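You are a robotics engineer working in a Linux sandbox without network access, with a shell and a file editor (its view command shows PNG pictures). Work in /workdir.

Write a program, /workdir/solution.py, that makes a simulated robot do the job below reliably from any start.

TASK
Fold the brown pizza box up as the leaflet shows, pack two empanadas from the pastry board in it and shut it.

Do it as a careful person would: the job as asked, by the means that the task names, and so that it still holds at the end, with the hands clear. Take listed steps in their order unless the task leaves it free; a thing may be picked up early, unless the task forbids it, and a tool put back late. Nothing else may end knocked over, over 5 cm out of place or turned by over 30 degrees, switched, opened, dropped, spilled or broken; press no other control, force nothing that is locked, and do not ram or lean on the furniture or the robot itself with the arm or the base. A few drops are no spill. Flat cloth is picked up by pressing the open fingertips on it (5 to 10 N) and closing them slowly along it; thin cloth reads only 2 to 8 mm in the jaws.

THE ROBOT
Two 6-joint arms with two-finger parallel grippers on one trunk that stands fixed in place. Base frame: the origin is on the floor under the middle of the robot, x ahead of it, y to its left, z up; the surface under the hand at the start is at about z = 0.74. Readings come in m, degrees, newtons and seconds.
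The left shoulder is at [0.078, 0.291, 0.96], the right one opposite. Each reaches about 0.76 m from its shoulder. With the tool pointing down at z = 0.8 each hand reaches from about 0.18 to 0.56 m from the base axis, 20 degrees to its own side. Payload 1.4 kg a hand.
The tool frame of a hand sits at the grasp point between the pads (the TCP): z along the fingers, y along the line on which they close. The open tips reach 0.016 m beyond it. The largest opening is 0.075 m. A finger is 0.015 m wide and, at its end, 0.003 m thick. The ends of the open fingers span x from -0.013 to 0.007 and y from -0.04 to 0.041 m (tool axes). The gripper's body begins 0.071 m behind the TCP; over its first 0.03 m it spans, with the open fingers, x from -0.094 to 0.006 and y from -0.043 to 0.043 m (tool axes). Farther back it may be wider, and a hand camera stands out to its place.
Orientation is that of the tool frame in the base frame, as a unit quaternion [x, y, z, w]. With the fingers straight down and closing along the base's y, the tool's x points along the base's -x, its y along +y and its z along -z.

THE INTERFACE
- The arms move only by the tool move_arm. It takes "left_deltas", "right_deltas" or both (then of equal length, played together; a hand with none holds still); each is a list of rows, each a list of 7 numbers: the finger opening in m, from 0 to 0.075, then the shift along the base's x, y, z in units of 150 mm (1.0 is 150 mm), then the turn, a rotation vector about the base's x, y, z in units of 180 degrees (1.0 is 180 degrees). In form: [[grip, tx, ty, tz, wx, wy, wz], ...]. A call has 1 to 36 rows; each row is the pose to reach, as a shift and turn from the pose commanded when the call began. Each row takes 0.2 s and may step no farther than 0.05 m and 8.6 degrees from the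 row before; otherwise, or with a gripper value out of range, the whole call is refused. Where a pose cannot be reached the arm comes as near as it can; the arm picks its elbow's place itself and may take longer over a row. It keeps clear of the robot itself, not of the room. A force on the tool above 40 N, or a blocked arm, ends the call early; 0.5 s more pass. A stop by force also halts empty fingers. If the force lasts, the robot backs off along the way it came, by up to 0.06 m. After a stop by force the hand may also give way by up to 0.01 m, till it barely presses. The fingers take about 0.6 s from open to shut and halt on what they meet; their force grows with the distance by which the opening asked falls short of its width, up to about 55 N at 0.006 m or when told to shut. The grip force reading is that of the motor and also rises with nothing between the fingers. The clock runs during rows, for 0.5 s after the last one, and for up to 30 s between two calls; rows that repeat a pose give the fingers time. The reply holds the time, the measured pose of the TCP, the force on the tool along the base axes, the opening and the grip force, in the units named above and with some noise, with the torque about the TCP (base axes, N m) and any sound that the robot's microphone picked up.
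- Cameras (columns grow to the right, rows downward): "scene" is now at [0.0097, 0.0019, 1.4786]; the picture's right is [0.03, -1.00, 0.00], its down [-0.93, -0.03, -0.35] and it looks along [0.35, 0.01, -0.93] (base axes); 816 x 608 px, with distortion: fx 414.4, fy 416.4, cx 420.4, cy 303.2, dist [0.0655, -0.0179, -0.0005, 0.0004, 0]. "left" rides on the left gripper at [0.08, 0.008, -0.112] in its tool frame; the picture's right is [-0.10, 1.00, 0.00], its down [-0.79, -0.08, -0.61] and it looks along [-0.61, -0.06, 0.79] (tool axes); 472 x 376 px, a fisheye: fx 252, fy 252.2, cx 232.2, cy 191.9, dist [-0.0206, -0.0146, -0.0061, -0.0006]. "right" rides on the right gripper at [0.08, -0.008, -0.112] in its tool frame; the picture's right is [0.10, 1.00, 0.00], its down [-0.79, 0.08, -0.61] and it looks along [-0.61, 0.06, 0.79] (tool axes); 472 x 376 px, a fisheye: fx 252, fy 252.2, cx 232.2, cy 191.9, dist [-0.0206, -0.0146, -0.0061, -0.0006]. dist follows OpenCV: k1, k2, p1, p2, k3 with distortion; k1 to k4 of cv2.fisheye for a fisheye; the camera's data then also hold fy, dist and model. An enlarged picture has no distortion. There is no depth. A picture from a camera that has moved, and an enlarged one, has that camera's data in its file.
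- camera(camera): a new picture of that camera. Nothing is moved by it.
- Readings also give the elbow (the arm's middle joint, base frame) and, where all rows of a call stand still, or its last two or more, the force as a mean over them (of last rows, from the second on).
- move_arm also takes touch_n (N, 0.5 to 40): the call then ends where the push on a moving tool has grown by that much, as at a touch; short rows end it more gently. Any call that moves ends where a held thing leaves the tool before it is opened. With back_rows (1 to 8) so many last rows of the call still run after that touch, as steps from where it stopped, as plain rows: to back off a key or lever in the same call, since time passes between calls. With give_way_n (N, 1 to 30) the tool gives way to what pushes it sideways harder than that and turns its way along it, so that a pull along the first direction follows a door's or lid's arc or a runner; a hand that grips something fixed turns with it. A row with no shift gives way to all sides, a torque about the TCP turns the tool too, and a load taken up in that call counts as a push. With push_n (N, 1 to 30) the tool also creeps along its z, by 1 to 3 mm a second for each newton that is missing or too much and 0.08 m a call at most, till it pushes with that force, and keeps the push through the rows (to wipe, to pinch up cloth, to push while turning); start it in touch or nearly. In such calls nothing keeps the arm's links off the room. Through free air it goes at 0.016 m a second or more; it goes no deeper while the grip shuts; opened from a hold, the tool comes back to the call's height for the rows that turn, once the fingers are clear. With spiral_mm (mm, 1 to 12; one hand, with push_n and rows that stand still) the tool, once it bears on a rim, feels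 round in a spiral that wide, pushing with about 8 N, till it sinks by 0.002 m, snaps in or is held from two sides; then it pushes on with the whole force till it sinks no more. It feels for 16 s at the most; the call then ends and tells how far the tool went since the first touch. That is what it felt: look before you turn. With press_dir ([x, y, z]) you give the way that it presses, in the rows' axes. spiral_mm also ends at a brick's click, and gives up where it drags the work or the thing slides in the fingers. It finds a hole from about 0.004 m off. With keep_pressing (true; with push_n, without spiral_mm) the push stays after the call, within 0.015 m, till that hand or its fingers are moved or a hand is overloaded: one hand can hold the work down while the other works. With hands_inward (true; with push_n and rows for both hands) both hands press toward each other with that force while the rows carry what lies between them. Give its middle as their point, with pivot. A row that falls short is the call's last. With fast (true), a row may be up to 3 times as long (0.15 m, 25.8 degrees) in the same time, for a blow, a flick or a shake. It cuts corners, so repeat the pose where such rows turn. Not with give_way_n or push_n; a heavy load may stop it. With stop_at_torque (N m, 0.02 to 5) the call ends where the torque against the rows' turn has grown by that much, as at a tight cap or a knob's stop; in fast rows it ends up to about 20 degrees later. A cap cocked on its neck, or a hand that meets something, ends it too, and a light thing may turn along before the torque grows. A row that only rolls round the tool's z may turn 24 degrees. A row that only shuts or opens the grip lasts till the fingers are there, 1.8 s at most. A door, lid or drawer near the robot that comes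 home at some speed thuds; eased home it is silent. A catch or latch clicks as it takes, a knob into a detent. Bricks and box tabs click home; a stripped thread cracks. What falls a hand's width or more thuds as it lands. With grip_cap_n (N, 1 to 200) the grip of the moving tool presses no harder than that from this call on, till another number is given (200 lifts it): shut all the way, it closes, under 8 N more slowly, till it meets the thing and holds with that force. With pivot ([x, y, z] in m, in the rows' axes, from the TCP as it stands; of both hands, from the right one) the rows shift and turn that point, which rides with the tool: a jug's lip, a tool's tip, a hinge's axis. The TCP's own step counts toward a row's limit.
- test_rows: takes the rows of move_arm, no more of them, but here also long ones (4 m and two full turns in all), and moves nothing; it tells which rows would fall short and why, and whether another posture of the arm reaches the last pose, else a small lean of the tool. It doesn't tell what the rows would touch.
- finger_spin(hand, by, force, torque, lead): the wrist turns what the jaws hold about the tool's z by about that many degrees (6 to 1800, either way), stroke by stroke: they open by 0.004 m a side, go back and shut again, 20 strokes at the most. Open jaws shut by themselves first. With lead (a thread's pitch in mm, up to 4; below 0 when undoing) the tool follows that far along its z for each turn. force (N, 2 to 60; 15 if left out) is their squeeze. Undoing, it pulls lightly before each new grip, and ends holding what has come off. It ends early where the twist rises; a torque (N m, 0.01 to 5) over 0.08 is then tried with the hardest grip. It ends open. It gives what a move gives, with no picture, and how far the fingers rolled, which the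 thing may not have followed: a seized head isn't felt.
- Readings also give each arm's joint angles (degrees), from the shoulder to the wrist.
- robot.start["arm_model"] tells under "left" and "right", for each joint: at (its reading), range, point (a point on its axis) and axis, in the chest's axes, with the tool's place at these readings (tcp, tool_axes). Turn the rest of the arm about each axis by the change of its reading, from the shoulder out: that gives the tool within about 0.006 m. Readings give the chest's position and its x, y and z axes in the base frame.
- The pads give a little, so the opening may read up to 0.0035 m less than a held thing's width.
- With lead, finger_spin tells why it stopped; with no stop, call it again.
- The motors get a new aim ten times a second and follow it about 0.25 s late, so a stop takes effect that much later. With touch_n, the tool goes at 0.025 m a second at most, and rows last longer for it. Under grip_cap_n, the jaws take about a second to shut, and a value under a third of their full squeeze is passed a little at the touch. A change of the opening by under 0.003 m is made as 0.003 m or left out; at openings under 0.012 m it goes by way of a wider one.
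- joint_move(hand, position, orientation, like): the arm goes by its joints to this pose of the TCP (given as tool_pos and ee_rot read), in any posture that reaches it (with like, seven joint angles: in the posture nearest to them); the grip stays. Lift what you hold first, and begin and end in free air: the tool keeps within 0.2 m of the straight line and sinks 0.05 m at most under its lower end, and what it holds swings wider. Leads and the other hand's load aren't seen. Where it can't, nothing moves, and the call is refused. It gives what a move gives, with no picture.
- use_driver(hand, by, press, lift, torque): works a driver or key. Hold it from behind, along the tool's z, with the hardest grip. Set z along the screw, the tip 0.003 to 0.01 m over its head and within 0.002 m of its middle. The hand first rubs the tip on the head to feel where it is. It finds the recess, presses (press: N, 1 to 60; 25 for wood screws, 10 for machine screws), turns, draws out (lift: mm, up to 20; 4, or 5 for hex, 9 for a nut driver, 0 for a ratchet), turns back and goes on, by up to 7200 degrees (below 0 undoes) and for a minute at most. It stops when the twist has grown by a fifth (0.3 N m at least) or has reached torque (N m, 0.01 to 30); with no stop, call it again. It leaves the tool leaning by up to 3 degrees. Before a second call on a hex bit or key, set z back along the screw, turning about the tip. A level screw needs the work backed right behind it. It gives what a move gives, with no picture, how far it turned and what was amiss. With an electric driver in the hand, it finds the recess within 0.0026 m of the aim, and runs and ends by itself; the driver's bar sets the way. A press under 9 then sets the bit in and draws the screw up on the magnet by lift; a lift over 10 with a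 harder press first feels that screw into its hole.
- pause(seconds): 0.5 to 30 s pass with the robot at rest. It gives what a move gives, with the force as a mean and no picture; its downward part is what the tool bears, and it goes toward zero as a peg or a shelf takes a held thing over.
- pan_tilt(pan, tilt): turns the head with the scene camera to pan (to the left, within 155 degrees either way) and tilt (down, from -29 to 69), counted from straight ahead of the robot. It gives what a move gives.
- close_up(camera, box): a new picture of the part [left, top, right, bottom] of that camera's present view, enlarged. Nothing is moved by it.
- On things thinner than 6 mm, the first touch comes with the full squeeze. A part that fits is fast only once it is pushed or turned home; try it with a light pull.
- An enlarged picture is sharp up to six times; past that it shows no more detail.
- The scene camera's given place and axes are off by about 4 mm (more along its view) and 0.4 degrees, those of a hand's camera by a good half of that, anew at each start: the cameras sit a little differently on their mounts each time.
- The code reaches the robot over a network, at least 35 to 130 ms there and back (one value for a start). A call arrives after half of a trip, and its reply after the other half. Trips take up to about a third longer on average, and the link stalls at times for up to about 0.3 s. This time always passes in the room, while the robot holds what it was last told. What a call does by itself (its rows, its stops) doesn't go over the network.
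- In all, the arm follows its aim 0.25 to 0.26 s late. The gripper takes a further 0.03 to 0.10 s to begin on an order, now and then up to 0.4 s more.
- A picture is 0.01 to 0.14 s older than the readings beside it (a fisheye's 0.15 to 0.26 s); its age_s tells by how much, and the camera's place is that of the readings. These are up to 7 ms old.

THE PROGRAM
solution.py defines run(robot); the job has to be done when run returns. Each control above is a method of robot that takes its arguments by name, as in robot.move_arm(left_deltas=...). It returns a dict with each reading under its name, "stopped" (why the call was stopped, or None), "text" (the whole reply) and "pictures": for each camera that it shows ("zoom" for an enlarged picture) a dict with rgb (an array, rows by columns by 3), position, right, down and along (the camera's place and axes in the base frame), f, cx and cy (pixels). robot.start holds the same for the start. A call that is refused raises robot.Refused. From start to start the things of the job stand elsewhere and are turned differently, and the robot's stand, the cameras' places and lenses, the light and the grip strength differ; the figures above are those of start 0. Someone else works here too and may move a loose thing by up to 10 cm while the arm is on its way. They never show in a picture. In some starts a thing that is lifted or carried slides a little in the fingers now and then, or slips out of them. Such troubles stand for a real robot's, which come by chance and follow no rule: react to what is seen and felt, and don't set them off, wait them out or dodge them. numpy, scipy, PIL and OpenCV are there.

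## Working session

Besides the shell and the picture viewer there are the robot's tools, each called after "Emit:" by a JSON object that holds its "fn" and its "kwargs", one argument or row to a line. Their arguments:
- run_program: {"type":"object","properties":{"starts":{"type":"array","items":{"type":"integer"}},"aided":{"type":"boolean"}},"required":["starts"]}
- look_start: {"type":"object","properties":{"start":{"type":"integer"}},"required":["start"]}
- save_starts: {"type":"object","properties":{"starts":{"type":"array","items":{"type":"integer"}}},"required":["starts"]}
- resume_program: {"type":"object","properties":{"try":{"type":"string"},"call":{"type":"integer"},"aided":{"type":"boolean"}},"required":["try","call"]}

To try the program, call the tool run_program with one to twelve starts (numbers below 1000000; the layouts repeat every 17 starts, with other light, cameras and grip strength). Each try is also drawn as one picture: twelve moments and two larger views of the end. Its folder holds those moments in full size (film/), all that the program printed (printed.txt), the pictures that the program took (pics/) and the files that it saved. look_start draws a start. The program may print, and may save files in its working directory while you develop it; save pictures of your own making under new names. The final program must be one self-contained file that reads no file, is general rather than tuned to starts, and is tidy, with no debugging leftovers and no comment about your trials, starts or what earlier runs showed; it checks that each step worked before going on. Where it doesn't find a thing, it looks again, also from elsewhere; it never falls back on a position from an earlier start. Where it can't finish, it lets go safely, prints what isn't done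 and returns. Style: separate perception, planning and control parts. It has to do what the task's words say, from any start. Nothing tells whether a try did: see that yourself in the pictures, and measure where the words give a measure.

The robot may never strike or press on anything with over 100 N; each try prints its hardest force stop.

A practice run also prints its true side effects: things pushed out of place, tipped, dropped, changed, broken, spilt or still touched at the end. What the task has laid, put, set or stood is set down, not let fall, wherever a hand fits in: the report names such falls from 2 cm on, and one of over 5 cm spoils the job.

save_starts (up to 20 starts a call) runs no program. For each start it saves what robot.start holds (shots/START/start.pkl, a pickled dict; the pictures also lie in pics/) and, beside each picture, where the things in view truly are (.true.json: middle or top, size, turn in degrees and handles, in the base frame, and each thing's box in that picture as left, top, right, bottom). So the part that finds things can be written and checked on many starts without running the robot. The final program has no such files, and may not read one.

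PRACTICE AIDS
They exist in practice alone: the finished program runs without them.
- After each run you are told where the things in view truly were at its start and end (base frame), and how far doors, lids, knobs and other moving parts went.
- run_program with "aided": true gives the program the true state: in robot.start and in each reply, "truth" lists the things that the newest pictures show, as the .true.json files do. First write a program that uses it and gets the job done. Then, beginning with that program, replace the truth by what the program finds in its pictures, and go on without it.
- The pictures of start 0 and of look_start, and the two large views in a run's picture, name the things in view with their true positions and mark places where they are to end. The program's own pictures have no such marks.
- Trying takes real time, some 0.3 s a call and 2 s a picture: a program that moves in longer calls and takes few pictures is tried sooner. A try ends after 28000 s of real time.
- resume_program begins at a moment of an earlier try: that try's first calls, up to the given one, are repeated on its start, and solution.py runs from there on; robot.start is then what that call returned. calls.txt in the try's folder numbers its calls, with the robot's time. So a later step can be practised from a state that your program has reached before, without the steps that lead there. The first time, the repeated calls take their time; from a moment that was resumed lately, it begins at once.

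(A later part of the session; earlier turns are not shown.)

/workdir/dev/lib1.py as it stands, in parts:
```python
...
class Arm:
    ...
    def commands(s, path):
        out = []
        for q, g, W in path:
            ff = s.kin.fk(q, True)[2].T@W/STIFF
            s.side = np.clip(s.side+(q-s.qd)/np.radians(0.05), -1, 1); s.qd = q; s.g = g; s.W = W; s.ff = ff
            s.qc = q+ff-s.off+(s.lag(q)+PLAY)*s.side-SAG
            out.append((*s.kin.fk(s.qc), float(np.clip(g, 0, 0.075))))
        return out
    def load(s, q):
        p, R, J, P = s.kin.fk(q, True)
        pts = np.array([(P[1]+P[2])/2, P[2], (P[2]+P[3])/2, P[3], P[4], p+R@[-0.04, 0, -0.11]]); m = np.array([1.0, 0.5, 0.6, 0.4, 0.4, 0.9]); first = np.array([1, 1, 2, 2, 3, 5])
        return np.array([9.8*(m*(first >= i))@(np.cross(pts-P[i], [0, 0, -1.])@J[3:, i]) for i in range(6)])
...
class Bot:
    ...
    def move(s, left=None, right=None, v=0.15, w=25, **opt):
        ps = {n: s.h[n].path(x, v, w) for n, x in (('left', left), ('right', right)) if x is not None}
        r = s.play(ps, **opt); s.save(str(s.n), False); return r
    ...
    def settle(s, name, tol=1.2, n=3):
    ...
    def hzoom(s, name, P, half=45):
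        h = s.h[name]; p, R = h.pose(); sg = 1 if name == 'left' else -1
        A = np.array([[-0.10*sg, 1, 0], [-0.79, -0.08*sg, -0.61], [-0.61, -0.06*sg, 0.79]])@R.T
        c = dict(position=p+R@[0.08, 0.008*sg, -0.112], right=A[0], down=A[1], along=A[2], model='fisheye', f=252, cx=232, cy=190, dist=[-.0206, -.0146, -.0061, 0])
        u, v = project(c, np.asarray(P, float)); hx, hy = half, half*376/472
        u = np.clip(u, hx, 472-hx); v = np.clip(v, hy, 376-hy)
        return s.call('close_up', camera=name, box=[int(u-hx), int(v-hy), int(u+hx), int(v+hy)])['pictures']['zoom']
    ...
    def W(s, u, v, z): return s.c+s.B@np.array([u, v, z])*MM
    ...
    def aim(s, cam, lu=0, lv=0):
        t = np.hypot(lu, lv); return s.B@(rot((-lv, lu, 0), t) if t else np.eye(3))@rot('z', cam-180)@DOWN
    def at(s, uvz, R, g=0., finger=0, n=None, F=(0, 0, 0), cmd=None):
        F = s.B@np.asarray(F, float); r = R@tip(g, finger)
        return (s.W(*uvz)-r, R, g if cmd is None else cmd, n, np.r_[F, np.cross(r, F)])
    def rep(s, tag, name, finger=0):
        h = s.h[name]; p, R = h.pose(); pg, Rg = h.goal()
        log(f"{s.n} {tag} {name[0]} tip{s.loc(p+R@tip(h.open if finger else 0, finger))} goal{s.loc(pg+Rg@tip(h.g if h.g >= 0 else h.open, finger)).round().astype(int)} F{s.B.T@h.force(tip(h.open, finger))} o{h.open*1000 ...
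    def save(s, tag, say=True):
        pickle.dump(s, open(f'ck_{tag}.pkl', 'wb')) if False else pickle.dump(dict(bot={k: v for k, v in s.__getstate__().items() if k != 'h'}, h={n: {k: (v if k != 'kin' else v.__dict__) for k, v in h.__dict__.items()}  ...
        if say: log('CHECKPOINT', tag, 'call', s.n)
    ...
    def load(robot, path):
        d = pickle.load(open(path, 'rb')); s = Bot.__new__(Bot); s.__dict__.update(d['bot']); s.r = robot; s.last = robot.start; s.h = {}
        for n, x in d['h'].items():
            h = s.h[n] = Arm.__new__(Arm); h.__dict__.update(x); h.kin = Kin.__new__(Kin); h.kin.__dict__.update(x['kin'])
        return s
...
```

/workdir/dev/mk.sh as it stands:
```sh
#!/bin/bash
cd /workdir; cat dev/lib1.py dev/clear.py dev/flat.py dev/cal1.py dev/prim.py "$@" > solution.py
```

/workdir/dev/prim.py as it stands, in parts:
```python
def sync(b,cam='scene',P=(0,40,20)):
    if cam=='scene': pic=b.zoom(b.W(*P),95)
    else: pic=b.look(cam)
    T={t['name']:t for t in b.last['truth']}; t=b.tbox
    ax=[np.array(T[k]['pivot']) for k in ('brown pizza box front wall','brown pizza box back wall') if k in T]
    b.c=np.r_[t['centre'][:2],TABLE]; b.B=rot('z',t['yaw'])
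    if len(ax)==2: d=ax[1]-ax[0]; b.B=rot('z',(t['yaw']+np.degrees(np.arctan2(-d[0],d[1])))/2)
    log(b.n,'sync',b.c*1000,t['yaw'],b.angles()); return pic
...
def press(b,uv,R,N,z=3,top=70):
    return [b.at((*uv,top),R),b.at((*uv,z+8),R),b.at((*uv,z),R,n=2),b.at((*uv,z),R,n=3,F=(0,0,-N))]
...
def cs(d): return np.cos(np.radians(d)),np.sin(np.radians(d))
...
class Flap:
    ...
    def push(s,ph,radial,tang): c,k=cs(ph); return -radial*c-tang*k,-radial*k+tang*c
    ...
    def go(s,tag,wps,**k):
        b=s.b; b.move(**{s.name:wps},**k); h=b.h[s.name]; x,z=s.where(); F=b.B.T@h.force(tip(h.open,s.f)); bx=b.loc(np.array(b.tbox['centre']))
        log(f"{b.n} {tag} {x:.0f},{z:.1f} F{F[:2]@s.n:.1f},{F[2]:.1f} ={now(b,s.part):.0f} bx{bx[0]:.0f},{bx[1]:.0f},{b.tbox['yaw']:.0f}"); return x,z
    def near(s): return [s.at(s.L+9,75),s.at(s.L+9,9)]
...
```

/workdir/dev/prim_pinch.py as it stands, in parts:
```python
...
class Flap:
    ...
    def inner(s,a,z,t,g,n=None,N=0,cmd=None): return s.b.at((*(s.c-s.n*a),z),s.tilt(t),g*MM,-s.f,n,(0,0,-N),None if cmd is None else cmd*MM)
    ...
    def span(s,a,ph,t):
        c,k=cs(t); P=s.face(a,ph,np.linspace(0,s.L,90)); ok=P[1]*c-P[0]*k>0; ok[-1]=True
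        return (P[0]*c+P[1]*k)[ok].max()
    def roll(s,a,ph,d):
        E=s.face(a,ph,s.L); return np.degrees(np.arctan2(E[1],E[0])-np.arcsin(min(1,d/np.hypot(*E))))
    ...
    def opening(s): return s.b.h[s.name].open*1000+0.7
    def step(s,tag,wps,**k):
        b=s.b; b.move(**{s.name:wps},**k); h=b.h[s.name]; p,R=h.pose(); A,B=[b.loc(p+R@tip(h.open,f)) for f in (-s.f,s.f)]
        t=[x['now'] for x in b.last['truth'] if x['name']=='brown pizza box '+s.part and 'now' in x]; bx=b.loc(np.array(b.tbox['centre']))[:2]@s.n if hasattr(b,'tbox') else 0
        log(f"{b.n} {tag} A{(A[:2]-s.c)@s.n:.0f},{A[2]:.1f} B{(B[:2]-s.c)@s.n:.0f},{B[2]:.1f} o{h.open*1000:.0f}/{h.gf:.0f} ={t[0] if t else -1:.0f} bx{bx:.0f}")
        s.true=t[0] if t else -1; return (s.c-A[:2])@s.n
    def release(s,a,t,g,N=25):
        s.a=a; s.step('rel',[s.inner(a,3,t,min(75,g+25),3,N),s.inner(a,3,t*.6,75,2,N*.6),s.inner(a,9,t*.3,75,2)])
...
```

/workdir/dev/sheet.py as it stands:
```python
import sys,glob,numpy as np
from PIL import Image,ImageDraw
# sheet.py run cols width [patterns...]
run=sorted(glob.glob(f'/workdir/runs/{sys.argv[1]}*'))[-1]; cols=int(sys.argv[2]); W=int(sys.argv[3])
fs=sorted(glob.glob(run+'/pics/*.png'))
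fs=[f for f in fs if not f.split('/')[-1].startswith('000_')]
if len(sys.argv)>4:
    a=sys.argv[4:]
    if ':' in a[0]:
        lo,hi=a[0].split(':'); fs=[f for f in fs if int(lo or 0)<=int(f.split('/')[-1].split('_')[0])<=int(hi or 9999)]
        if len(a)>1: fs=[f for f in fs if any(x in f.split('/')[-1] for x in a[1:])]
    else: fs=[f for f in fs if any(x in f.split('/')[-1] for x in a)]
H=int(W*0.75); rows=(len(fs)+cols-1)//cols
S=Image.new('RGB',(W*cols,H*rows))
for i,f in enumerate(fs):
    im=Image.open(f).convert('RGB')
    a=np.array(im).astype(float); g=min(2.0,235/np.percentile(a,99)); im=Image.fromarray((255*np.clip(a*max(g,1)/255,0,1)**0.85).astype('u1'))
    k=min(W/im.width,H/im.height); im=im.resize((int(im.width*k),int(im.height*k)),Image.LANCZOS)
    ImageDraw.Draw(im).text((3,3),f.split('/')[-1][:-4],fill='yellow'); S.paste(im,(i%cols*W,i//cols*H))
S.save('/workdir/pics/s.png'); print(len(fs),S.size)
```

```bash
cd /workdir && cat > dev/e22.py <<'E'
def run(robot):
    b=Bot.load(robot,'/workdir/runs/009_start16/ck_cal.pkl')
    f=Flap(b,'left',(81.5,0),(1,0),43.2,b.aim(90,0,8),'right side'); RH=b.aim(270,-20,-12); H=(-5,-5); L=f.L
    b.move(left=f.near(),right=press(b,H,RH,28)); sync(b,'left'); b.settle('left')
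    f.go('down',[f.at(L+9,0,3),f.at(L+9,0,2,(0,-2))])
    N=13
    f.go('push',[f.at(L-1,0,4,(-5,-2))])
    b.move(left=[f.at(L-1,0,3,(-N,-1))],right=[b.at((*H,3),RH,n=3,F=(6,0,-28))]); b.rep('N','left',f.f); b.rep('N','right')
    for p in (0,3,6,9,12,16,20,26,34,44,54):
        f.go(f' {p}',[f.at(L*cs(p)[0],L*cs(p)[1],2,f.push(p,N,min(4,p/3)))])
    b.rep('N','right')
    f.go('back',[f.at(L*.95,L*.55,3),f.at(L+8,L*.25,2),f.at(L+8,2,2)]); sync(b,'left')
E
bash dev/mk.sh dev/e22.py; python3 dev/dry.py 16 2>&1 | tail -30
```

```text
call 24 clear 12 row 17/25
call 26 clear 11 row 2/5
call 27 clear 12 row 0/4
call 28 clear 15 row 0/3
call 29 clear 14 row 1/2
call 30 clear 15 row 0/2
call 31 clear 16 row 0/2
call 32 clear 17 row 0/2
call 33 clear 18 row 0/2
call 34 clear 19 row 0/2
call 40 clear 12 row 6/7
dry ok 18 calls 24 s
```

Emit:
{"fn": "resume_program", "kwargs": {
  "try": "runs/009_start16",
  "call": 23,
  "aided": true
}}

```text
start 16: the program ran to its end; ended at 82 s after 21 calls; force stops 0; side effects: empanada box is still touched; picture: runs/028_start16/film.png
truly, at the start (base frame, m): brown pizza box middle [0.387, 0.152, 0.741], turned -6.0 degrees; empanada middle [0.333, -0.188, 0.769], turned 117.0 degrees; brown pizza box inside top [0.387, 0.153, 0.743], turned -6.0 degrees; empanada middle [0.41, -0.136, 0.769], turned 129.0 degrees; pastry board middle [0.372, -0.162, 0.747], turned 124.0 degrees; brown pizza box left side middle [0.285, 0.163, 0.741], turned to 0.0 degrees (shut 90.0, open 0.0); brown pizza box left front ear middle [0.274, 0.063, 0.741], turned to -0.0 degrees (shut 90.0, open 0.0); brown pizza box front wall middle [0.377, 0.054, 0.741], turned to -0.0 degrees (shut 90.0, open 0.0); brown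 pizza box wall top middle [0.374, 0.029, 0.741], turned to -0.0 degrees (shut 90.0, open 0.0); brown pizza box inner wall middle [0.372, 0.005, 0.741], turned to 0.0 degrees (shut 90.0, open 0.0); brown pizza box left back ear middle [0.295, 0.26, 0.741], turned to 0.0 degrees (shut 90.0, open 0.0); brown pizza box back wall middle [0.398, 0.249, 0.741], turned to -0.0 degrees (shut 90.0, open 0.0); brown pizza box right side middle [0.49, 0.141, 0.741], turned to 0.0 degrees (shut 90.0, open 0.0); brown pizza box right front ear middle [0.479, 0.041, 0.741], turned to -0.0 degrees (shut 90.0, open 0.0); brown pizza box right back ear middle [0.5, 0.238, 0.741], turned to 0.0 degrees (shut 90.0, open 0.0); brown pizza box left lid wing middle [0.315, 0.354, 0.741], turned to 0.0 degrees (shut 90.0, open 0.0)
truly, at the end (base frame, m): brown pizza box middle [0.339, 0.162, 0.741], turned -4.0 degrees; empanada middle [0.333, -0.188, 0.769], turned 117.0 degrees; brown pizza box inside top [0.34, 0.164, 0.743], turned -4.0 degrees; empanada middle [0.41, -0.136, 0.769], turned 129.0 degrees; brown pizza box right side middle [0.442, 0.155, 0.742], turned to 0.0 degrees (shut 90.0, open 0.0); brown pizza box front wall middle [0.333, 0.064, 0.742], turned to 0.0 degrees (shut 90.0, open 0.0); brown pizza box right front ear middle [0.435, 0.055, 0.742], turned to 0.0 degrees (shut 90.0, open 0.0); brown pizza box back wall middle [0.346, 0.26, 0.741], turned to 0.0 degrees (shut 90.0, open 0.0); brown pizza box wall top middle [0.331, 0.039, 0.742], turned to -0.0 degrees (shut 90.0, open 0.0); brown pizza box right back ear middle [0.449, 0.252, 0.742], turned to 0.0 degrees (shut 90.0, open 0.0); brown pizza box left side middle [0.237, 0.169, 0.742], turned to 0.1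 degrees (shut 90.0, open 0.0); brown pizza box inner wall middle [0.329, 0.015, 0.742], turned to 0.0 degrees (shut 90.0, open 0.0); brown pizza box left front ear middle [0.23, 0.069, 0.742], turned to 0.1 degrees (shut 90.0, open 0.0); brown pizza box left back ear middle [0.244, 0.266, 0.742], turned to 0.1 degrees (shut 90.0, open 0.0); leaflet middle [0.651, 0.243, 0.873], turned -94.0 degrees; brown pizza box lid middle [0.353, 0.353, 0.741], turned to -0.0 degrees (shut 90.0, open 0.0)
truly, parts that move: brown pizza box left side turns from 90 (shut) to 0 (open) degrees: 0 at the start, 0 to 0.1 on the way, 0.1 at the end; brown pizza box left front ear turns from 90 (shut) to 0 (open) degrees: -0 at the start, -0 to 0.1 on the way, 0.1 at the end; brown pizza box front wall turns from 90 (shut) to 0 (open) degrees: -0 at the start, -0 to -0 on the way, 0 at the end; brown pizza box wall top turns from 90 (shut) to 0 (open) degrees: -0 at the start, -0 to -0 on the way, -0 at the end; brown pizza box inner wall turns from 90 (shut) to 0 (open) degrees: 0 at the start, 0 to 0 on the way, 0 at the end; brown pizza box left back ear turns from 90 (shut) to 0 (open) degrees: 0 at the start, 0 to 0.1 on the way, 0.1 at the end; brown pizza box back wall turns from 90 (shut) to 0 (open) degrees: -0 at the start, -0 to -0 on the way, 0 at the end; brown pizza box right side turns from 90 (shut) to 0 (open) degrees: 0 at the start, 0 to 0.5 on the way, 0 at the end
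```

```bash
cd /workdir && cat runs/028_start16/log.txt
```

```text
25 sync [389. 153. 740.] -6.0  |[0 0 1]-6,0
29 down 49,1.4 F0.3,-2.6 =0 bx0,0,-6
30 push 38,2.4 F-4.3,-3.2 =-0 bx0,0,-6
STOP stopped in row 3 (left hand): the arm was blocked (hand on something outside); the commanded pose is now the measured one []
31 N l tip[121.2   0.8   2.4] goal[121   1   2] F[-13.   -0.   -1.1] o45/0  |[0 0 1]-6,0
31 N r tip[-11.3  -8.4   4.5] goal[-11  -8   4] F[  6.2  -0.9 -27.8] o0/42  |[0 0 1]-6,0
32  0 10,1.4 F-9.1,-2.3 =0 bx-24,3,-5
33  3 -32,8.3 F-4.9,-3.8 =0 bx-51,4,-4
34  6 -58,14.8 F-2.3,-3.8 =0 bx-50,4,-4
35  9 -61,15.6 F-1.8,-2.8 =0 bx-50,4,-4
36  12 -63,15.8 F-1.7,-1.6 =0 bx-50,4,-4
37  16 -63,15.8 F-2.0,-1.5 =0 bx-50,4,-4
38  20 -63,15.8 F-2.4,-1.4 =0 bx-50,4,-4
39  26 -63,15.9 F-2.6,-1.5 =0 bx-50,4,-4
40  34 -63,16.2 F-2.9,-1.6 =0 bx-51,4,-4
41  44 -64,17.6 F-2.7,-2.5 =0 bx-51,4,-4
42  54 -64,18.4 F-2.8,-2.8 =0 bx-51,4,-4
42 N r tip[-19.   -5.9   5.2] goal[-11  -8   4] F[  7.3  -0.8 -28.7] o0/42  |[-51   4   1]-4,0
43 back 41,2.1 F1.2,-0.7 =0 bx-51,4,-4
44 sync [339. 162. 740.] -4.0  |[0 0 1]-4,0
```

```bash
cd /workdir
cat > dev/e23.py <<'E'
def run(robot):
    b=Bot.load(robot,'/workdir/runs/028_start16/ck_30.pkl')
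    f=Flap(b,'left',(81.5,0),(1,0),43.2,b.aim(90,0,8),'right side'); RH=b.aim(270,-20,-12); H=(-5,-5); L=f.L
    N=8
    f.go('N',[f.at(L-1,0,3,(-N,-1))]); b.hzoom('left',b.W(124,0,5),25)
    for p in (0,3,6,9,12,15,18,22,26,34,44):
        x,z=f.go(f' {p}',[f.at(L*cs(p)[0],L*cs(p)[1],2,f.push(p,N,min(2,p/4)))])
        if p in (6,12,18): b.hzoom('left',b.W(124,0,z+3),25)
        if x<15: break
    f.go('back',[f.at(L*.95,L*.55,3),f.at(L+8,L*.25,2),f.at(L+8,2,2)]); sync(b,'left')
E
bash dev/mk.sh dev/e23.py; python3 dev/dry.py 16 2>&1 | tail -1
```

```text
dry ok 18 calls 14 s
```

Emit:
{"fn": "resume_program", "kwargs": {
  "try": "runs/028_start16",
  "call": 30,
  "aided": true
}}

```text
start 16: the program ran to its end; ended at 82 s after 17 calls; force stops 0; side effects: empanada box is still touched; picture: runs/029_start16/film.png
truly, at the start (base frame, m): brown pizza box middle [0.387, 0.152, 0.741], turned -6.0 degrees; empanada middle [0.333, -0.188, 0.769], turned 117.0 degrees; brown pizza box inside top [0.387, 0.153, 0.743], turned -6.0 degrees; empanada middle [0.41, -0.136, 0.769], turned 129.0 degrees; pastry board middle [0.372, -0.162, 0.747], turned 124.0 degrees; brown pizza box left side middle [0.285, 0.163, 0.741], turned to 0.0 degrees (shut 90.0, open 0.0); brown pizza box left front ear middle [0.274, 0.063, 0.741], turned to -0.0 degrees (shut 90.0, open 0.0); brown pizza box front wall middle [0.377, 0.054, 0.741], turned to -0.0 degrees (shut 90.0, open 0.0); brown pizza box wall top middle [0.374, 0.029, 0.741], turned to -0.0 degrees (shut 90.0, open 0.0); brown pizza box inner wall middle [0.372, 0.005, 0.741], turned to 0.0 degrees (shut 90.0, open 0.0); brown pizza box left back ear middle [0.295, 0.26, 0.741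], turned to 0.0 degrees (shut 90.0, open 0.0); brown pizza box back wall middle [0.398, 0.249, 0.741], turned to -0.0 degrees (shut 90.0, open 0.0); brown pizza box right side middle [0.49, 0.141, 0.741], turned to 0.0 degrees (shut 90.0, open 0.0); brown pizza box right front ear middle [0.479, 0.041, 0.741], turned to -0.0 degrees (shut 90.0, open 0.0); brown pizza box right back ear middle [0.5, 0.238, 0.741], turned to 0.0 degrees (shut 90.0, open 0.0); brown pizza box left lid wing middle [0.315, 0.354, 0.741], turned to 0.0 degrees (shut 90.0, open 0.0)
truly, at the end (base frame, m): brown pizza box middle [0.389, 0.153, 0.741], turned -6.0 degrees; empanada middle [0.333, -0.188, 0.769], turned 117.0 degrees; brown pizza box inside top [0.389, 0.155, 0.743], turned -6.0 degrees; empanada middle [0.41, -0.136, 0.769], turned 129.0 degrees; brown pizza box right side middle [0.491, 0.142, 0.742], turned to 0.1 degrees (shut 90.0, open 0.0); brown pizza box left side middle [0.286, 0.164, 0.742], turned to 0.0 degrees (shut 90.0, open 0.0); brown pizza box front wall middle [0.379, 0.055, 0.741], turned to 0.0 degrees (shut 90.0, open 0.0); brown pizza box right back ear middle [0.501, 0.24, 0.742], turned to 0.0 degrees (shut 90.0, open 0.0); brown pizza box right front ear middle [0.481, 0.043, 0.742], turned to 0.0 degrees (shut 90.0, open 0.0); brown pizza box back wall middle [0.399, 0.251, 0.741], turned to 0.0 degrees (shut 90.0, open 0.0); brown pizza box wall top middle [0.376, 0.031, 0.742], turned to -0.0 degrees (shut 90.0, open 0.0); brown pizza box left front ear middle [0.276, 0.064, 0.742], turned to 0.0 degrees (shut 90.0, open 0.0); brown pizza box left back ear middle [0.296, 0.261, 0.742], turned to 0.0 degrees (shut 90.0, open 0.0); brown pizza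 box inner wall middle [0.373, 0.006, 0.742], turned to -0.0 degrees (shut 90.0, open 0.0); leaflet middle [0.651, 0.243, 0.873], turned -94.0 degrees; brown pizza box right lid wing middle [0.501, 0.336, 0.742], turned to 0.0 degrees (shut 90.0, open 0.0)
truly, parts that move: brown pizza box left side turns from 90 (shut) to 0 (open) degrees: 0 at the start, 0 to 0 on the way, 0 at the end; brown pizza box left front ear turns from 90 (shut) to 0 (open) degrees: -0 at the start, -0 to -0 on the way, 0 at the end; brown pizza box front wall turns from 90 (shut) to 0 (open) degrees: -0 at the start, -0 to -0 on the way, 0 at the end; brown pizza box wall top turns from 90 (shut) to 0 (open) degrees: -0 at the start, -0 to -0 on the way, -0 at the end; brown pizza box inner wall turns from 90 (shut) to 0 (open) degrees: 0 at the start, 0 to 0 on the way, -0 at the end; brown pizza box left back ear turns from 90 (shut) to 0 (open) degrees: 0 at the start, 0 to 0 on the way, 0 at the end; brown pizza box back wall turns from 90 (shut) to 0 (open) degrees: -0 at the start, -0 to -0 on the way, 0 at the end; brown pizza box right side turns from 90 (shut) to 0 (open) degrees: 0 at the start, 0 to 11.6 on the way, 0.1 at the end
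```

```bash
cd /workdir && cat runs/029_start16/log.txt; python3 dev/sheet.py 29 3 420 zoom
```

```text
31 N 37,2.1 F-7.3,-2.0 =-0 bx0,0,-6
33  0 38,1.0 F-7.1,-0.8 =-0 bx0,0,-6
34  3 38,2.3 F-7.3,-0.1 =0 bx0,0,-6
35  6 38,3.9 F-7.4,0.5 =2 bx0,0,-6
37  9 39,5.4 F-7.5,0.8 =4 bx0,0,-6
38  12 39,8.1 F-7.7,0.3 =7 bx0,0,-6
40  15 39,8.4 F-8.0,0.6 =8 bx0,0,-6
41  18 38,9.4 F-8.4,0.8 =9 bx0,0,-6
43  22 38,9.4 F-8.4,1.2 =9 bx0,0,-6
44  26 38,11.3 F-8.4,1.0 =12 bx0,0,-6
45  34 -24,15.1 F-1.7,-1.4 =0 bx0,0,-6
46 back 41,2.1 F1.5,-0.7 =0 bx0,0,-6
47 sync [389. 153. 740.] -6.0  |[0 0 1]-6,0Traceback (most recent call last):
  File "/workdir/dev/sheet.py", line 4, in <module>
    run=sorted(glob.glob(f'/workdir/runs/{sys.argv[1]}*'))[-1]; cols=int(sys.argv[2]); W=int(sys.argv[3])
        ~~~~~~~~~~~~~~~~~~~~~~~~~~~~~~~~~~~~~~~~~~~~~~~~~~^^^^
IndexError: list index out of range
```

View /workdir/pics/s.png

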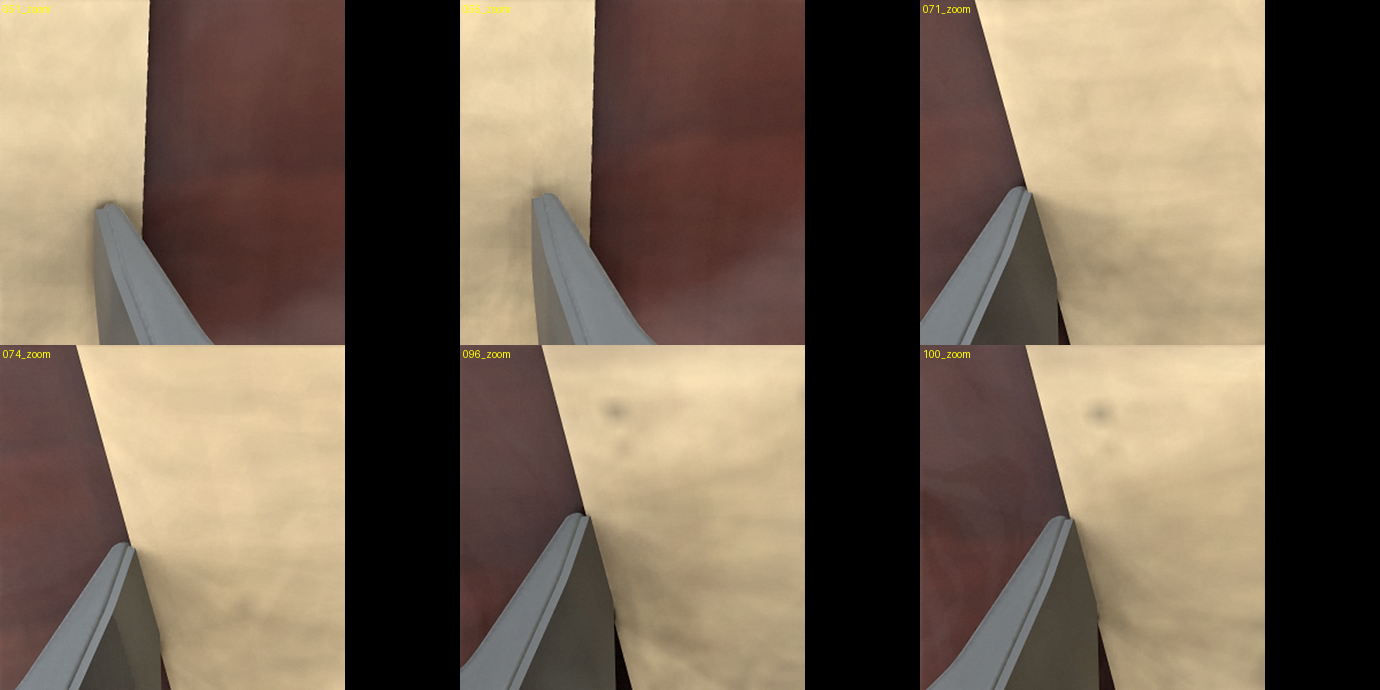

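```bash
cd /workdir && python3 dev/sheet.py 029 4 330 zoom
```

```text
4 (1320, 247)
```

View /workdir/pics/s.png

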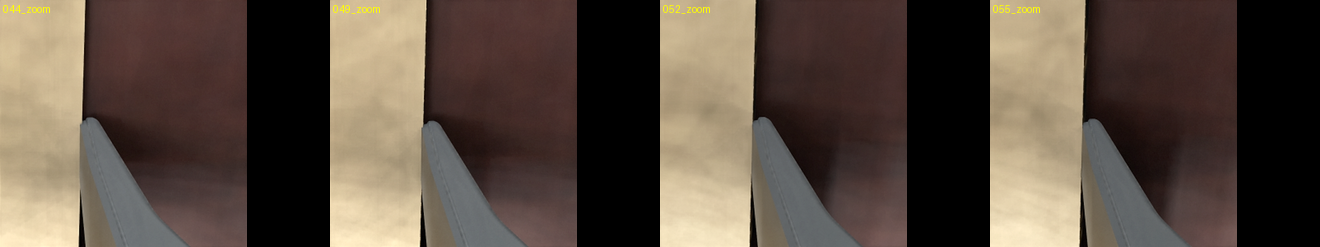

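```bash
cd /workdir
for r in 024 025 026; do echo == $r; sed -n '/^def run/,$p' runs/${r}_start16/solution.py | cut -c1-260; done; cat runs/026_start16/log.txt | cut -c1-80 | head -70
```

```text
== 024
def run(robot):
    b=Bot.load(robot,'/workdir/runs/009_start16/ck_cal.pkl')
    R=b.aim(90); f=side_of(b,R,(1,0)); L=43.2; g=0.03
    def at(x,z,n=None,F=(0,0)): return b.at((81.5+x,45,z),R,g,f,n,(F[0],0,F[1]))
    def go(tag,w,**k): b.move(left=w,**k); b.rep(tag,'left',f)
    RH=b.aim(180,-12,-30)
    b.move(left=[at(L+4,70),at(L+4,8)],right=press(b,(-20,-30),RH,25)); b.settle('left'); sync(b,'left')
    go('down',[at(L+4,0,3),at(L+4,0,2,(0,-3))])
    go('push',[at(L,0,4,(-10,-3))],right=[b.at((-20,-30,3),RH,n=4,F=(4,0,-25))]); go('push',[at(L,0,3,(-8,0))])
    for ph in (3,6,10,14,18,24,32,42):
        c,k=cs(ph); T=2.6*min(1,ph/12); go(f'ph{ph}',[at(L*c,L*k,2,(-8*c-T*k,-8*k+T*c))])
    go('back',[at(L,L*.4,3),at(L+5,10,3),at(L+5,80)],right=rise(b,'right',100)); b.move(right=[(PARK['right'],DOWN)])
    for mode,c,n,L,cam in (('cap',(77.3,200),(1,0),34.7,90),('clutch',(-77.3,200),(-1,0),34.7,90),('step',(0,262.5),(0,1),33.8,180)):
        f=Flap(b,'left',c,n,L,b.aim(cam,0,0)); a=69-L
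        def go(tag,w,**k): b.move(left=w,**k); b.rep(tag,'left',f.f)
        b.move(left=[f.inner(a,75,-4,75)]); sync(b,'left'); b.move(left=[f.inner(a,10,-4,75)]); b.settle('left')
        if mode!='clutch':
            go('down',[f.inner(a,3,-4.2,75,2),f.inner(a,3,-4.2,75,3,25)])
            go('shut',[f.inner(a,3,-4.2,75,1,25,-1000),f.inner(a,3,-1.5,69,10,25,-1000)],grip_cap_n=6)
            a=np.clip(f.opening()-L,a-8,a); w=[]
            for ph in ((10,20,30,40) if mode=='cap' else (5,10,15,20,25,30,40)): t=f.roll(a,ph,0); g=f.span(a,ph,t); w.append(f.inner(a,3,t,g,2,25,-1000))
            if mode=='cap': go('roll',w,grip_cap_n=12)
            else:
                for x in w: go('roll',[x],grip_cap_n=12)
        else:
            N=12; go('down',[f.inner(a,4,-6,75,2),f.inner(a,4,-6,75,2,3)],grip_cap_n=200)
            go('slide',[f.inner(a+7,4,-6,75,4,3)]); a=75-L; g0=75
            w=[f.inner(a-3,3,-3.5,72,3,N),f.inner(a-6,3,-1,69,3,N)]; go('land',w); w=[]
            for i,ph in enumerate((10,20,29,37)): aa=a-8.5-2*i; t=f.roll(aa,ph,0); g=f.span(aa,ph,t); w.append(f.inner(aa,3,t,g,2,N))
            go('roll',w); a=aa
        log(f'   plan a{a:.1f} t{t:.0f} g{g:.1f}'); f.release(a,t,g,12); b.move(left=[f.inner(a,80,0,75)])
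== 025
def run(robot):
    b=Bot.load(robot,'/workdir/runs/009_start16/ck_cal.pkl')
    for c,n,L,cam,nm in (((81.5,0),(1,0),43.2,90,'right side'),((77.3,200),(1,0),34.7,90,'right lid wing'),((-77.3,200),(-1,0),34.7,90,'left lid wing')):
        f=Flap(b,'left',c,n,L,b.aim(cam,0,0)); f.part=nm
        b.move(left=[f.inner(35,90,0,75)]); sync(b,'left')
        f.first()
        for i in range(3):
            res=f.true if 'DRY' not in globals() else 14+25*i
            if res<7 or f.stroke(res)>160: break
        f.away()
    b.move(left=[b.at((0,330,150),b.aim(130))]); sync(b,P=(0,100,20))
== 026
def run(robot):
    b=Bot.load(robot,'/workdir/runs/009_start16/ck_cal.pkl'); h=b.h['left']
    for c,n,L,cam,nm,t0 in (((77.3,200),(1,0),34.7,90,'right lid wing',-3),((-77.3,200),(-1,0),34.7,90,'left lid wing',-2.3),((-81.5,45),(-1,0),43.2,90,'left side',-2.3)):
        f=Flap(b,'left',c,n,L,b.aim(cam,0,0)); f.part=nm; N=25; a=71-L
        b.move(left=[f.inner(35,90,0,75)]); sync(b,'left')
        b.move(left=[f.inner(a,10,t0,75)]); b.settle('left')
        f.step('down',[f.inner(a,3,t0,75,2),f.inner(a,3,t0,75,2,4)])
        f.step('press',[f.inner(a,3,t0,75,3,N)]); g=75
        while g>55:
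            g-=3.2; f.step(f'g{g:.0f}',[f.inner(a,3,t0,g,2,N)])
            if h.gf>11: break
        b.hzoom('left',b.W(*(f.c+f.n*L),0),30); a=f.opening()-L
        for ph in (5,10,15,20,26,32,38):
            t=f.roll(a,ph,0); gp=f.span(a,ph,t)
            if h.gf<11: g-=3.2
            f.step(f' {ph} g{g:.0f}/{gp:.0f}',[f.inner(a,3,t,gp,2,N,g)])
            if ph==10: b.hzoom('left',b.W(*(f.c+f.n*L),5),30)
            if f.opening()<gp-5: break
        f.release(a,t,gp); f.away()
25 sync [387. 152. 740.] -6.0  |[0 0 1]-6,0
30 down A-41,8.0 B34,3.0 o75/0 =-0 bx0
31 press A-41,4.2 B33,-0.4 o74/0 =-1 bx0
32 g72 A-41,4.5 B33,0.2 o74/0 =-1 bx0
33 g69 A-37,2.4 B33,-0.0 o70/0 =-0 bx0
34 g65 A-34,1.9 B33,0.1 o66/0 =-0 bx0
35 g62 A-30,1.2 B32,0.1 o63/0 =-0 bx0
36 g59 A-28,1.0 B32,0.7 o60/0 =0 bx0
37 g56 A-26,1.0 B29,0.8 o56/6 =-0 bx0
38 g53 A-25,0.6 B27,0.5 o53/1 =0 bx0
40  5 g49/53 A-23,0.6 B26,-0.5 o49/0 =-0 bx0
41  10 g46/53 A-21,0.8 B26,2.7 o46/0 =0 bx0
43 rel A-21,5.0 B54,5.6 o75/0 =0 bx0
46 sync [387. 151. 740.] -6.0  |[0 0 2]-6,0
50 down A-34,2.9 B41,0.5 o75/0 =0 bx0
51 press A-25,-2.7 B50,-2.9 o75/0 =0 bx0
52 g72 A-25,-3.0 B46,-2.8 o72/1 =0 bx0
53 g69 A-25,-3.1 B44,-3.0 o69/2 =0 bx0
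54 g65 A-26,-3.1 B43,-2.4 o69/16 =1 bx0
56  5 g65/69 A-26,-3.0 B42,-0.9 o68/16 =4 bx0
57  10 g65/69 A-27,-2.0 B41,2.5 o68/15 =9 bx0
59  15 g65/69 A-29,-1.6 B39,5.6 o68/12 =14 bx0
60  20 g65/69 A-30,-0.9 B37,8.8 o68/10 =19 bx0
61  26 g62/68 A-30,0.2 B34,13.0 o65/9 =25 bx0
62  32 g59/67 A-29,0.9 B29,15.5 o60/0 =6 bx0
63 rel A-30,6.2 B44,12.9 o74/0 =6 bx0
66 sync [387. 151. 740.] -6.0 LLW=6.2 |[0 0 2]-6,0
71 down A-24,2.6 B51,0.4 o74/0 =0 bx0
72 press A-17,-1.7 B57,-2.2 o75/0 =0 bx0
73 g72 A-20,-0.0 B52,-0.8 o72/0 =0 bx0
74 g69 A-20,0.1 B49,-0.2 o69/1 =0 bx0
75 g65 A-20,0.2 B48,-0.1 o68/14 =0 bx0
77  5 g65/69 A-21,1.1 B47,2.6 o68/14 =4 bx0
78  10 g65/69 A-22,1.5 B45,6.5 o68/12 =9 bx0
80  15 g65/69 A-23,1.7 B42,10.0 o66/0 =0 bx0
81  20 g62/68 A-23,1.6 B38,12.5 o62/0 =0 bx1
82 rel A-23,8.9 B52,13.9 o75/0 =0 bx1
```

```bash
cd /workdir && cp dev/prim.py dev/prim_two.py && cp dev/prim_pinch.py dev/prim.py && cat > dev/e24.py <<'E'
def run(robot):
    b=Bot.load(robot,'/workdir/runs/009_start16/ck_cal.pkl'); h=b.h['left']
    for c,n,L,cam,nm,top in (((81.5,0),(1,0),43.2,90,'right side',46),((77.3,200),(1,0),34.7,90,'right lid wing',52),((0,262.5),(0,1),33.8,180,'lid flap',52),((-77.3,200),(-1,0),34.7,90,'left lid wing',52),((-81.5,20),(-1,0),43.2,90,'left side',46)):
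        f=Flap(b,'left',c,n,L,b.aim(cam,0,0)); f.part=nm; N=27; a=66-L; t0=-3
        b.move(left=[f.inner(30,70,0,75)]); sync(b,'left')
        b.move(left=[f.inner(a,10,t0,75)]); b.settle('left')
        f.step('down',[f.inner(a,3,t0,75,2),f.inner(a,3,t0,75,3,N)])
        ar=f.step('shut',[f.inner(a,3,t0,75,1,N,-1000),f.inner(a,3,-2.3,66,5,N,-1000)],grip_cap_n=12)
        a=f.opening()-L; f.c=f.c+f.n*(a-ar)
        for phs in ((0,8,16),(26,36),(top,)):
            w=[]
            for ph in phs: t=f.roll(a,ph,0); g=f.span(a,ph,t); w.append(f.inner(a,3,t,g,2,N if ph<30 else 22,-1000))
            f.step(f' {ph} t{t:.0f} g{g:.0f}',w,grip_cap_n=20 if ph<30 else 16)
            if f.opening()<g-5: break
        f.release(a,t,g,16); b.move(left=[f.inner(a,80,0,75)])
    b.move(left=[b.at((0,100,150),b.aim(130))]); sync(b,P=(0,100,20)); b.save('five')
E
bash dev/mk.sh dev/e24.py; python3 dev/dry.py 16 2>&1 | tail -3
```

```text
dry ok 52 calls 86 s
```

Emit:
{"fn": "resume_program", "kwargs": {
  "try": "runs/009_start16",
  "call": 23,
  "aided": true
}}

```text
start 16: the program ran to its end; ended at 176 s after 55 calls; force stops 0; side effects: none; picture: runs/030_start16/film.png
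truly, at the start (base frame, m): brown pizza box middle [0.387, 0.152, 0.741], turned -6.0 degrees; empanada middle [0.333, -0.188, 0.769], turned 117.0 degrees; brown pizza box inside top [0.387, 0.153, 0.743], turned -6.0 degrees; empanada middle [0.41, -0.136, 0.769], turned 129.0 degrees; pastry board middle [0.372, -0.162, 0.747], turned 124.0 degrees; brown pizza box left side middle [0.285, 0.163, 0.741], turned to 0.0 degrees (shut 90.0, open 0.0); brown pizza box left front ear middle [0.274, 0.063, 0.741], turned to -0.0 degrees (shut 90.0, open 0.0); brown pizza box front wall middle [0.377, 0.054, 0.741], turned to -0.0 degrees (shut 90.0, open 0.0); brown pizza box wall top middle [0.374, 0.029, 0.741], turned to -0.0 degrees (shut 90.0, open 0.0); brown pizza box inner wall middle [0.372, 0.005, 0.741], turned to 0.0 degrees (shut 90.0, open 0.0); brown pizza box left back ear middle [0.295, 0.26, 0.741], turned to 0.0 degrees (shut 90.0, open 0.0); brown pizza box back wall middle [0.398, 0.249, 0.741], turned to -0.0 degrees (shut 90.0, open 0.0); brown pizza box right side middle [0.49, 0.141, 0.741], turned to 0.0 degrees (shut 90.0, open 0.0); brown pizza box right front ear middle [0.479, 0.041, 0.741], turned to -0.0 degrees (shut 90.0, open 0.0); brown pizza box right back ear middle [0.5, 0.238, 0.741], turned to 0.0 degrees (shut 90.0, open 0.0); brown pizza box left lid wing middle [0.315, 0.354, 0.741], turned to 0.0 degrees (shut 90.0, open 0.0)
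truly, at the end (base frame, m): brown pizza box middle [0.386, 0.152, 0.742], turned -6.0 degrees; empanada middle [0.333, -0.188, 0.769], turned 117.0 degrees; brown pizza box inside top [0.387, 0.154, 0.743], turned -6.0 degrees; empanada middle [0.41, -0.136, 0.769], turned 129.0 degrees; brown pizza box back wall middle [0.397, 0.25, 0.742], turned to 0.0 degrees (shut 90.0, open 0.0); brown pizza box right back ear middle [0.499, 0.239, 0.746], turned to 0.0 degrees (shut 90.0, open 0.0); brown pizza box lid middle [0.407, 0.343, 0.742], turned to -0.0 degrees (shut 90.0, open 0.0); brown pizza box left back ear middle [0.295, 0.26, 0.746], turned to 0.0 degrees (shut 90.0, open 0.0); brown pizza box right lid wing middle [0.5, 0.336, 0.742], turned to 2.6 degrees (shut 90.0, open 0.0); brown pizza box right side middle [0.489, 0.142, 0.746], turned to 12.1 degrees (shut 90.0, open 0.0); brown pizza box left lid wing middle [0.314, 0.355, 0.745], turned to 11.0 degrees (shut 90.0, open 0.0); brown pizza box left side middle [0.284, 0.163, 0.746], turned to 10.8 degrees (shut 90.0, open 0.0); new sieve middle [0.36, -0.46, 0.786], turned -90.0 degrees; brown pizza box lid flap middle [0.416, 0.43, 0.745], turned to 10.7 degrees (shut 90.0, open 0.0); rusty sieve middle [0.47, -0.38, 0.786], turned -90.0 degrees; pastry board middle [0.372, -0.162, 0.747], turned 124.0 degrees
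truly, parts that move: brown pizza box left side turns from 90 (shut) to 0 (open) degrees: 0 at the start, 0 to 14 on the way, 10.8 at the end; brown pizza box left front ear turns from 90 (shut) to 0 (open) degrees: -0 at the start, -0 to 0.1 on the way, 0.1 at the end; brown pizza box front wall turns from 90 (shut) to 0 (open) degrees: -0 at the start, -0 to 0.2 on the way, 0.1 at the end; brown pizza box wall top turns from 90 (shut) to 0 (open) degrees: -0 at the start, -0 to -0 on the way, 0 at the end; brown pizza box inner wall turns from 90 (shut) to 0 (open) degrees: 0 at the start, 0 to 0 on the way, 0 at the end; brown pizza box left back ear turns from 90 (shut) to 0 (open) degrees: 0 at the start, 0 to 0 on the way, 0 at the end; brown pizza box back wall turns from 90 (shut) to 0 (open) degrees: -0 at the start, -0.1 to 0.1 on the way, 0 at the end; brown pizza box right side turns from 90 (shut) to 0 (open) degrees: 0 at the start, 0 to 16.6 on the way, 12.1 at the end
```

```bash
cd /workdir && cat runs/030_start16/log.txt
```

```text
25 sync [387. 152. 740.] -6.0  |[0 0 1]-6,0
28 down A-24,1.1 B50,-3.0 o74/0 =0 bx0
29 shut A-14,0.3 B44,-0.3 o58/13 =3 bx4
30  16 t9 g58 A-18,-0.2 B39,8.1 o57/16 =17 bx4
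31  36 t24 g56 A-15,0.8 B22,15.9 o39/0 =12 bx3
32 rel A-9,8.3 B65,19.5 o75/0 =12 bx3
35 sync [390. 151. 740.] -6.0 RS=12.1 |[0 0 2]-6,0
38 down A-30,-0.3 B44,-3.5 o74/0 =0 bx0
39 shut A-26,0.7 B37,-0.1 o63/12 =4 bx4
40  16 t6 g63 A-32,-0.1 B29,6.4 o62/16 =17 bx4
41  36 t17 g61 A-31,0.8 B12,12.7 o44/0 =3 bx4
42 rel A-26,8.6 B49,16.7 o75/0 =3 bx5
45 sync [395. 150. 740.] -6.0 RLW=2.6 |[0 0 2]-6,0
49 down A-29,1.0 B45,-0.8 o74/0 =0 bx0
50 shut A-27,1.5 B41,0.4 o67/11 =2 bx3
51  16 t5 g67 A-34,1.4 B32,7.2 o66/19 =14 bx3
52  36 t15 g65 A-32,2.5 B19,15.8 o52/0 =11 bx2
53 rel A-31,8.5 B43,15.3 o75/0 =11 bx3
56 sync [395. 153. 740.] -6.0 LF=10.7 RLW=2.6 RS=12.1 |[0 0 2]-6,0
60 down A-17,-3.2 B57,-3.4 o74/0 =0 bx0
61 shut A-15,-3.4 B46,-2.1 o61/12 =4 bx4
62  16 t6 g61 A-25,-2.0 B30,4.0 o56/16 =13 bx4
63  36 t18 g58 A-31,1.6 B20,17.1 o54/12 =32 bx4
64  52 t27 g55 A-31,1.4 B1,16.0 o36/0 =11 bx4
65 rel A-21,8.5 B53,20.6 o75/0 =11 bx4
68 sync [391. 153. 740.] -6.0 LLW=11.0 RS=12.1 |[0 0 2]-6,0
71 down A-14,-2.2 B60,-3.6 o74/0 =0 bx0
72 shut A-8,-1.7 B53,-1.4 o62/15 =3 bx4
73  16 t8 g62 A-19,1.5 B37,9.1 o57/17 =14 bx4
74  36 t22 g59 A-16,1.9 B14,13.5 o33/0 =11 bx4
75 rel A-15,7.5 B59,17.3 o74/0 =11 bx5
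78 sync [386. 152. 740.] -6.0 LLW=11.0 LS=10.8 LF=10.7 RLW=2.6 RS=12.1 |[0 0 2]-6,0
CHECKPOINT five call 78
```

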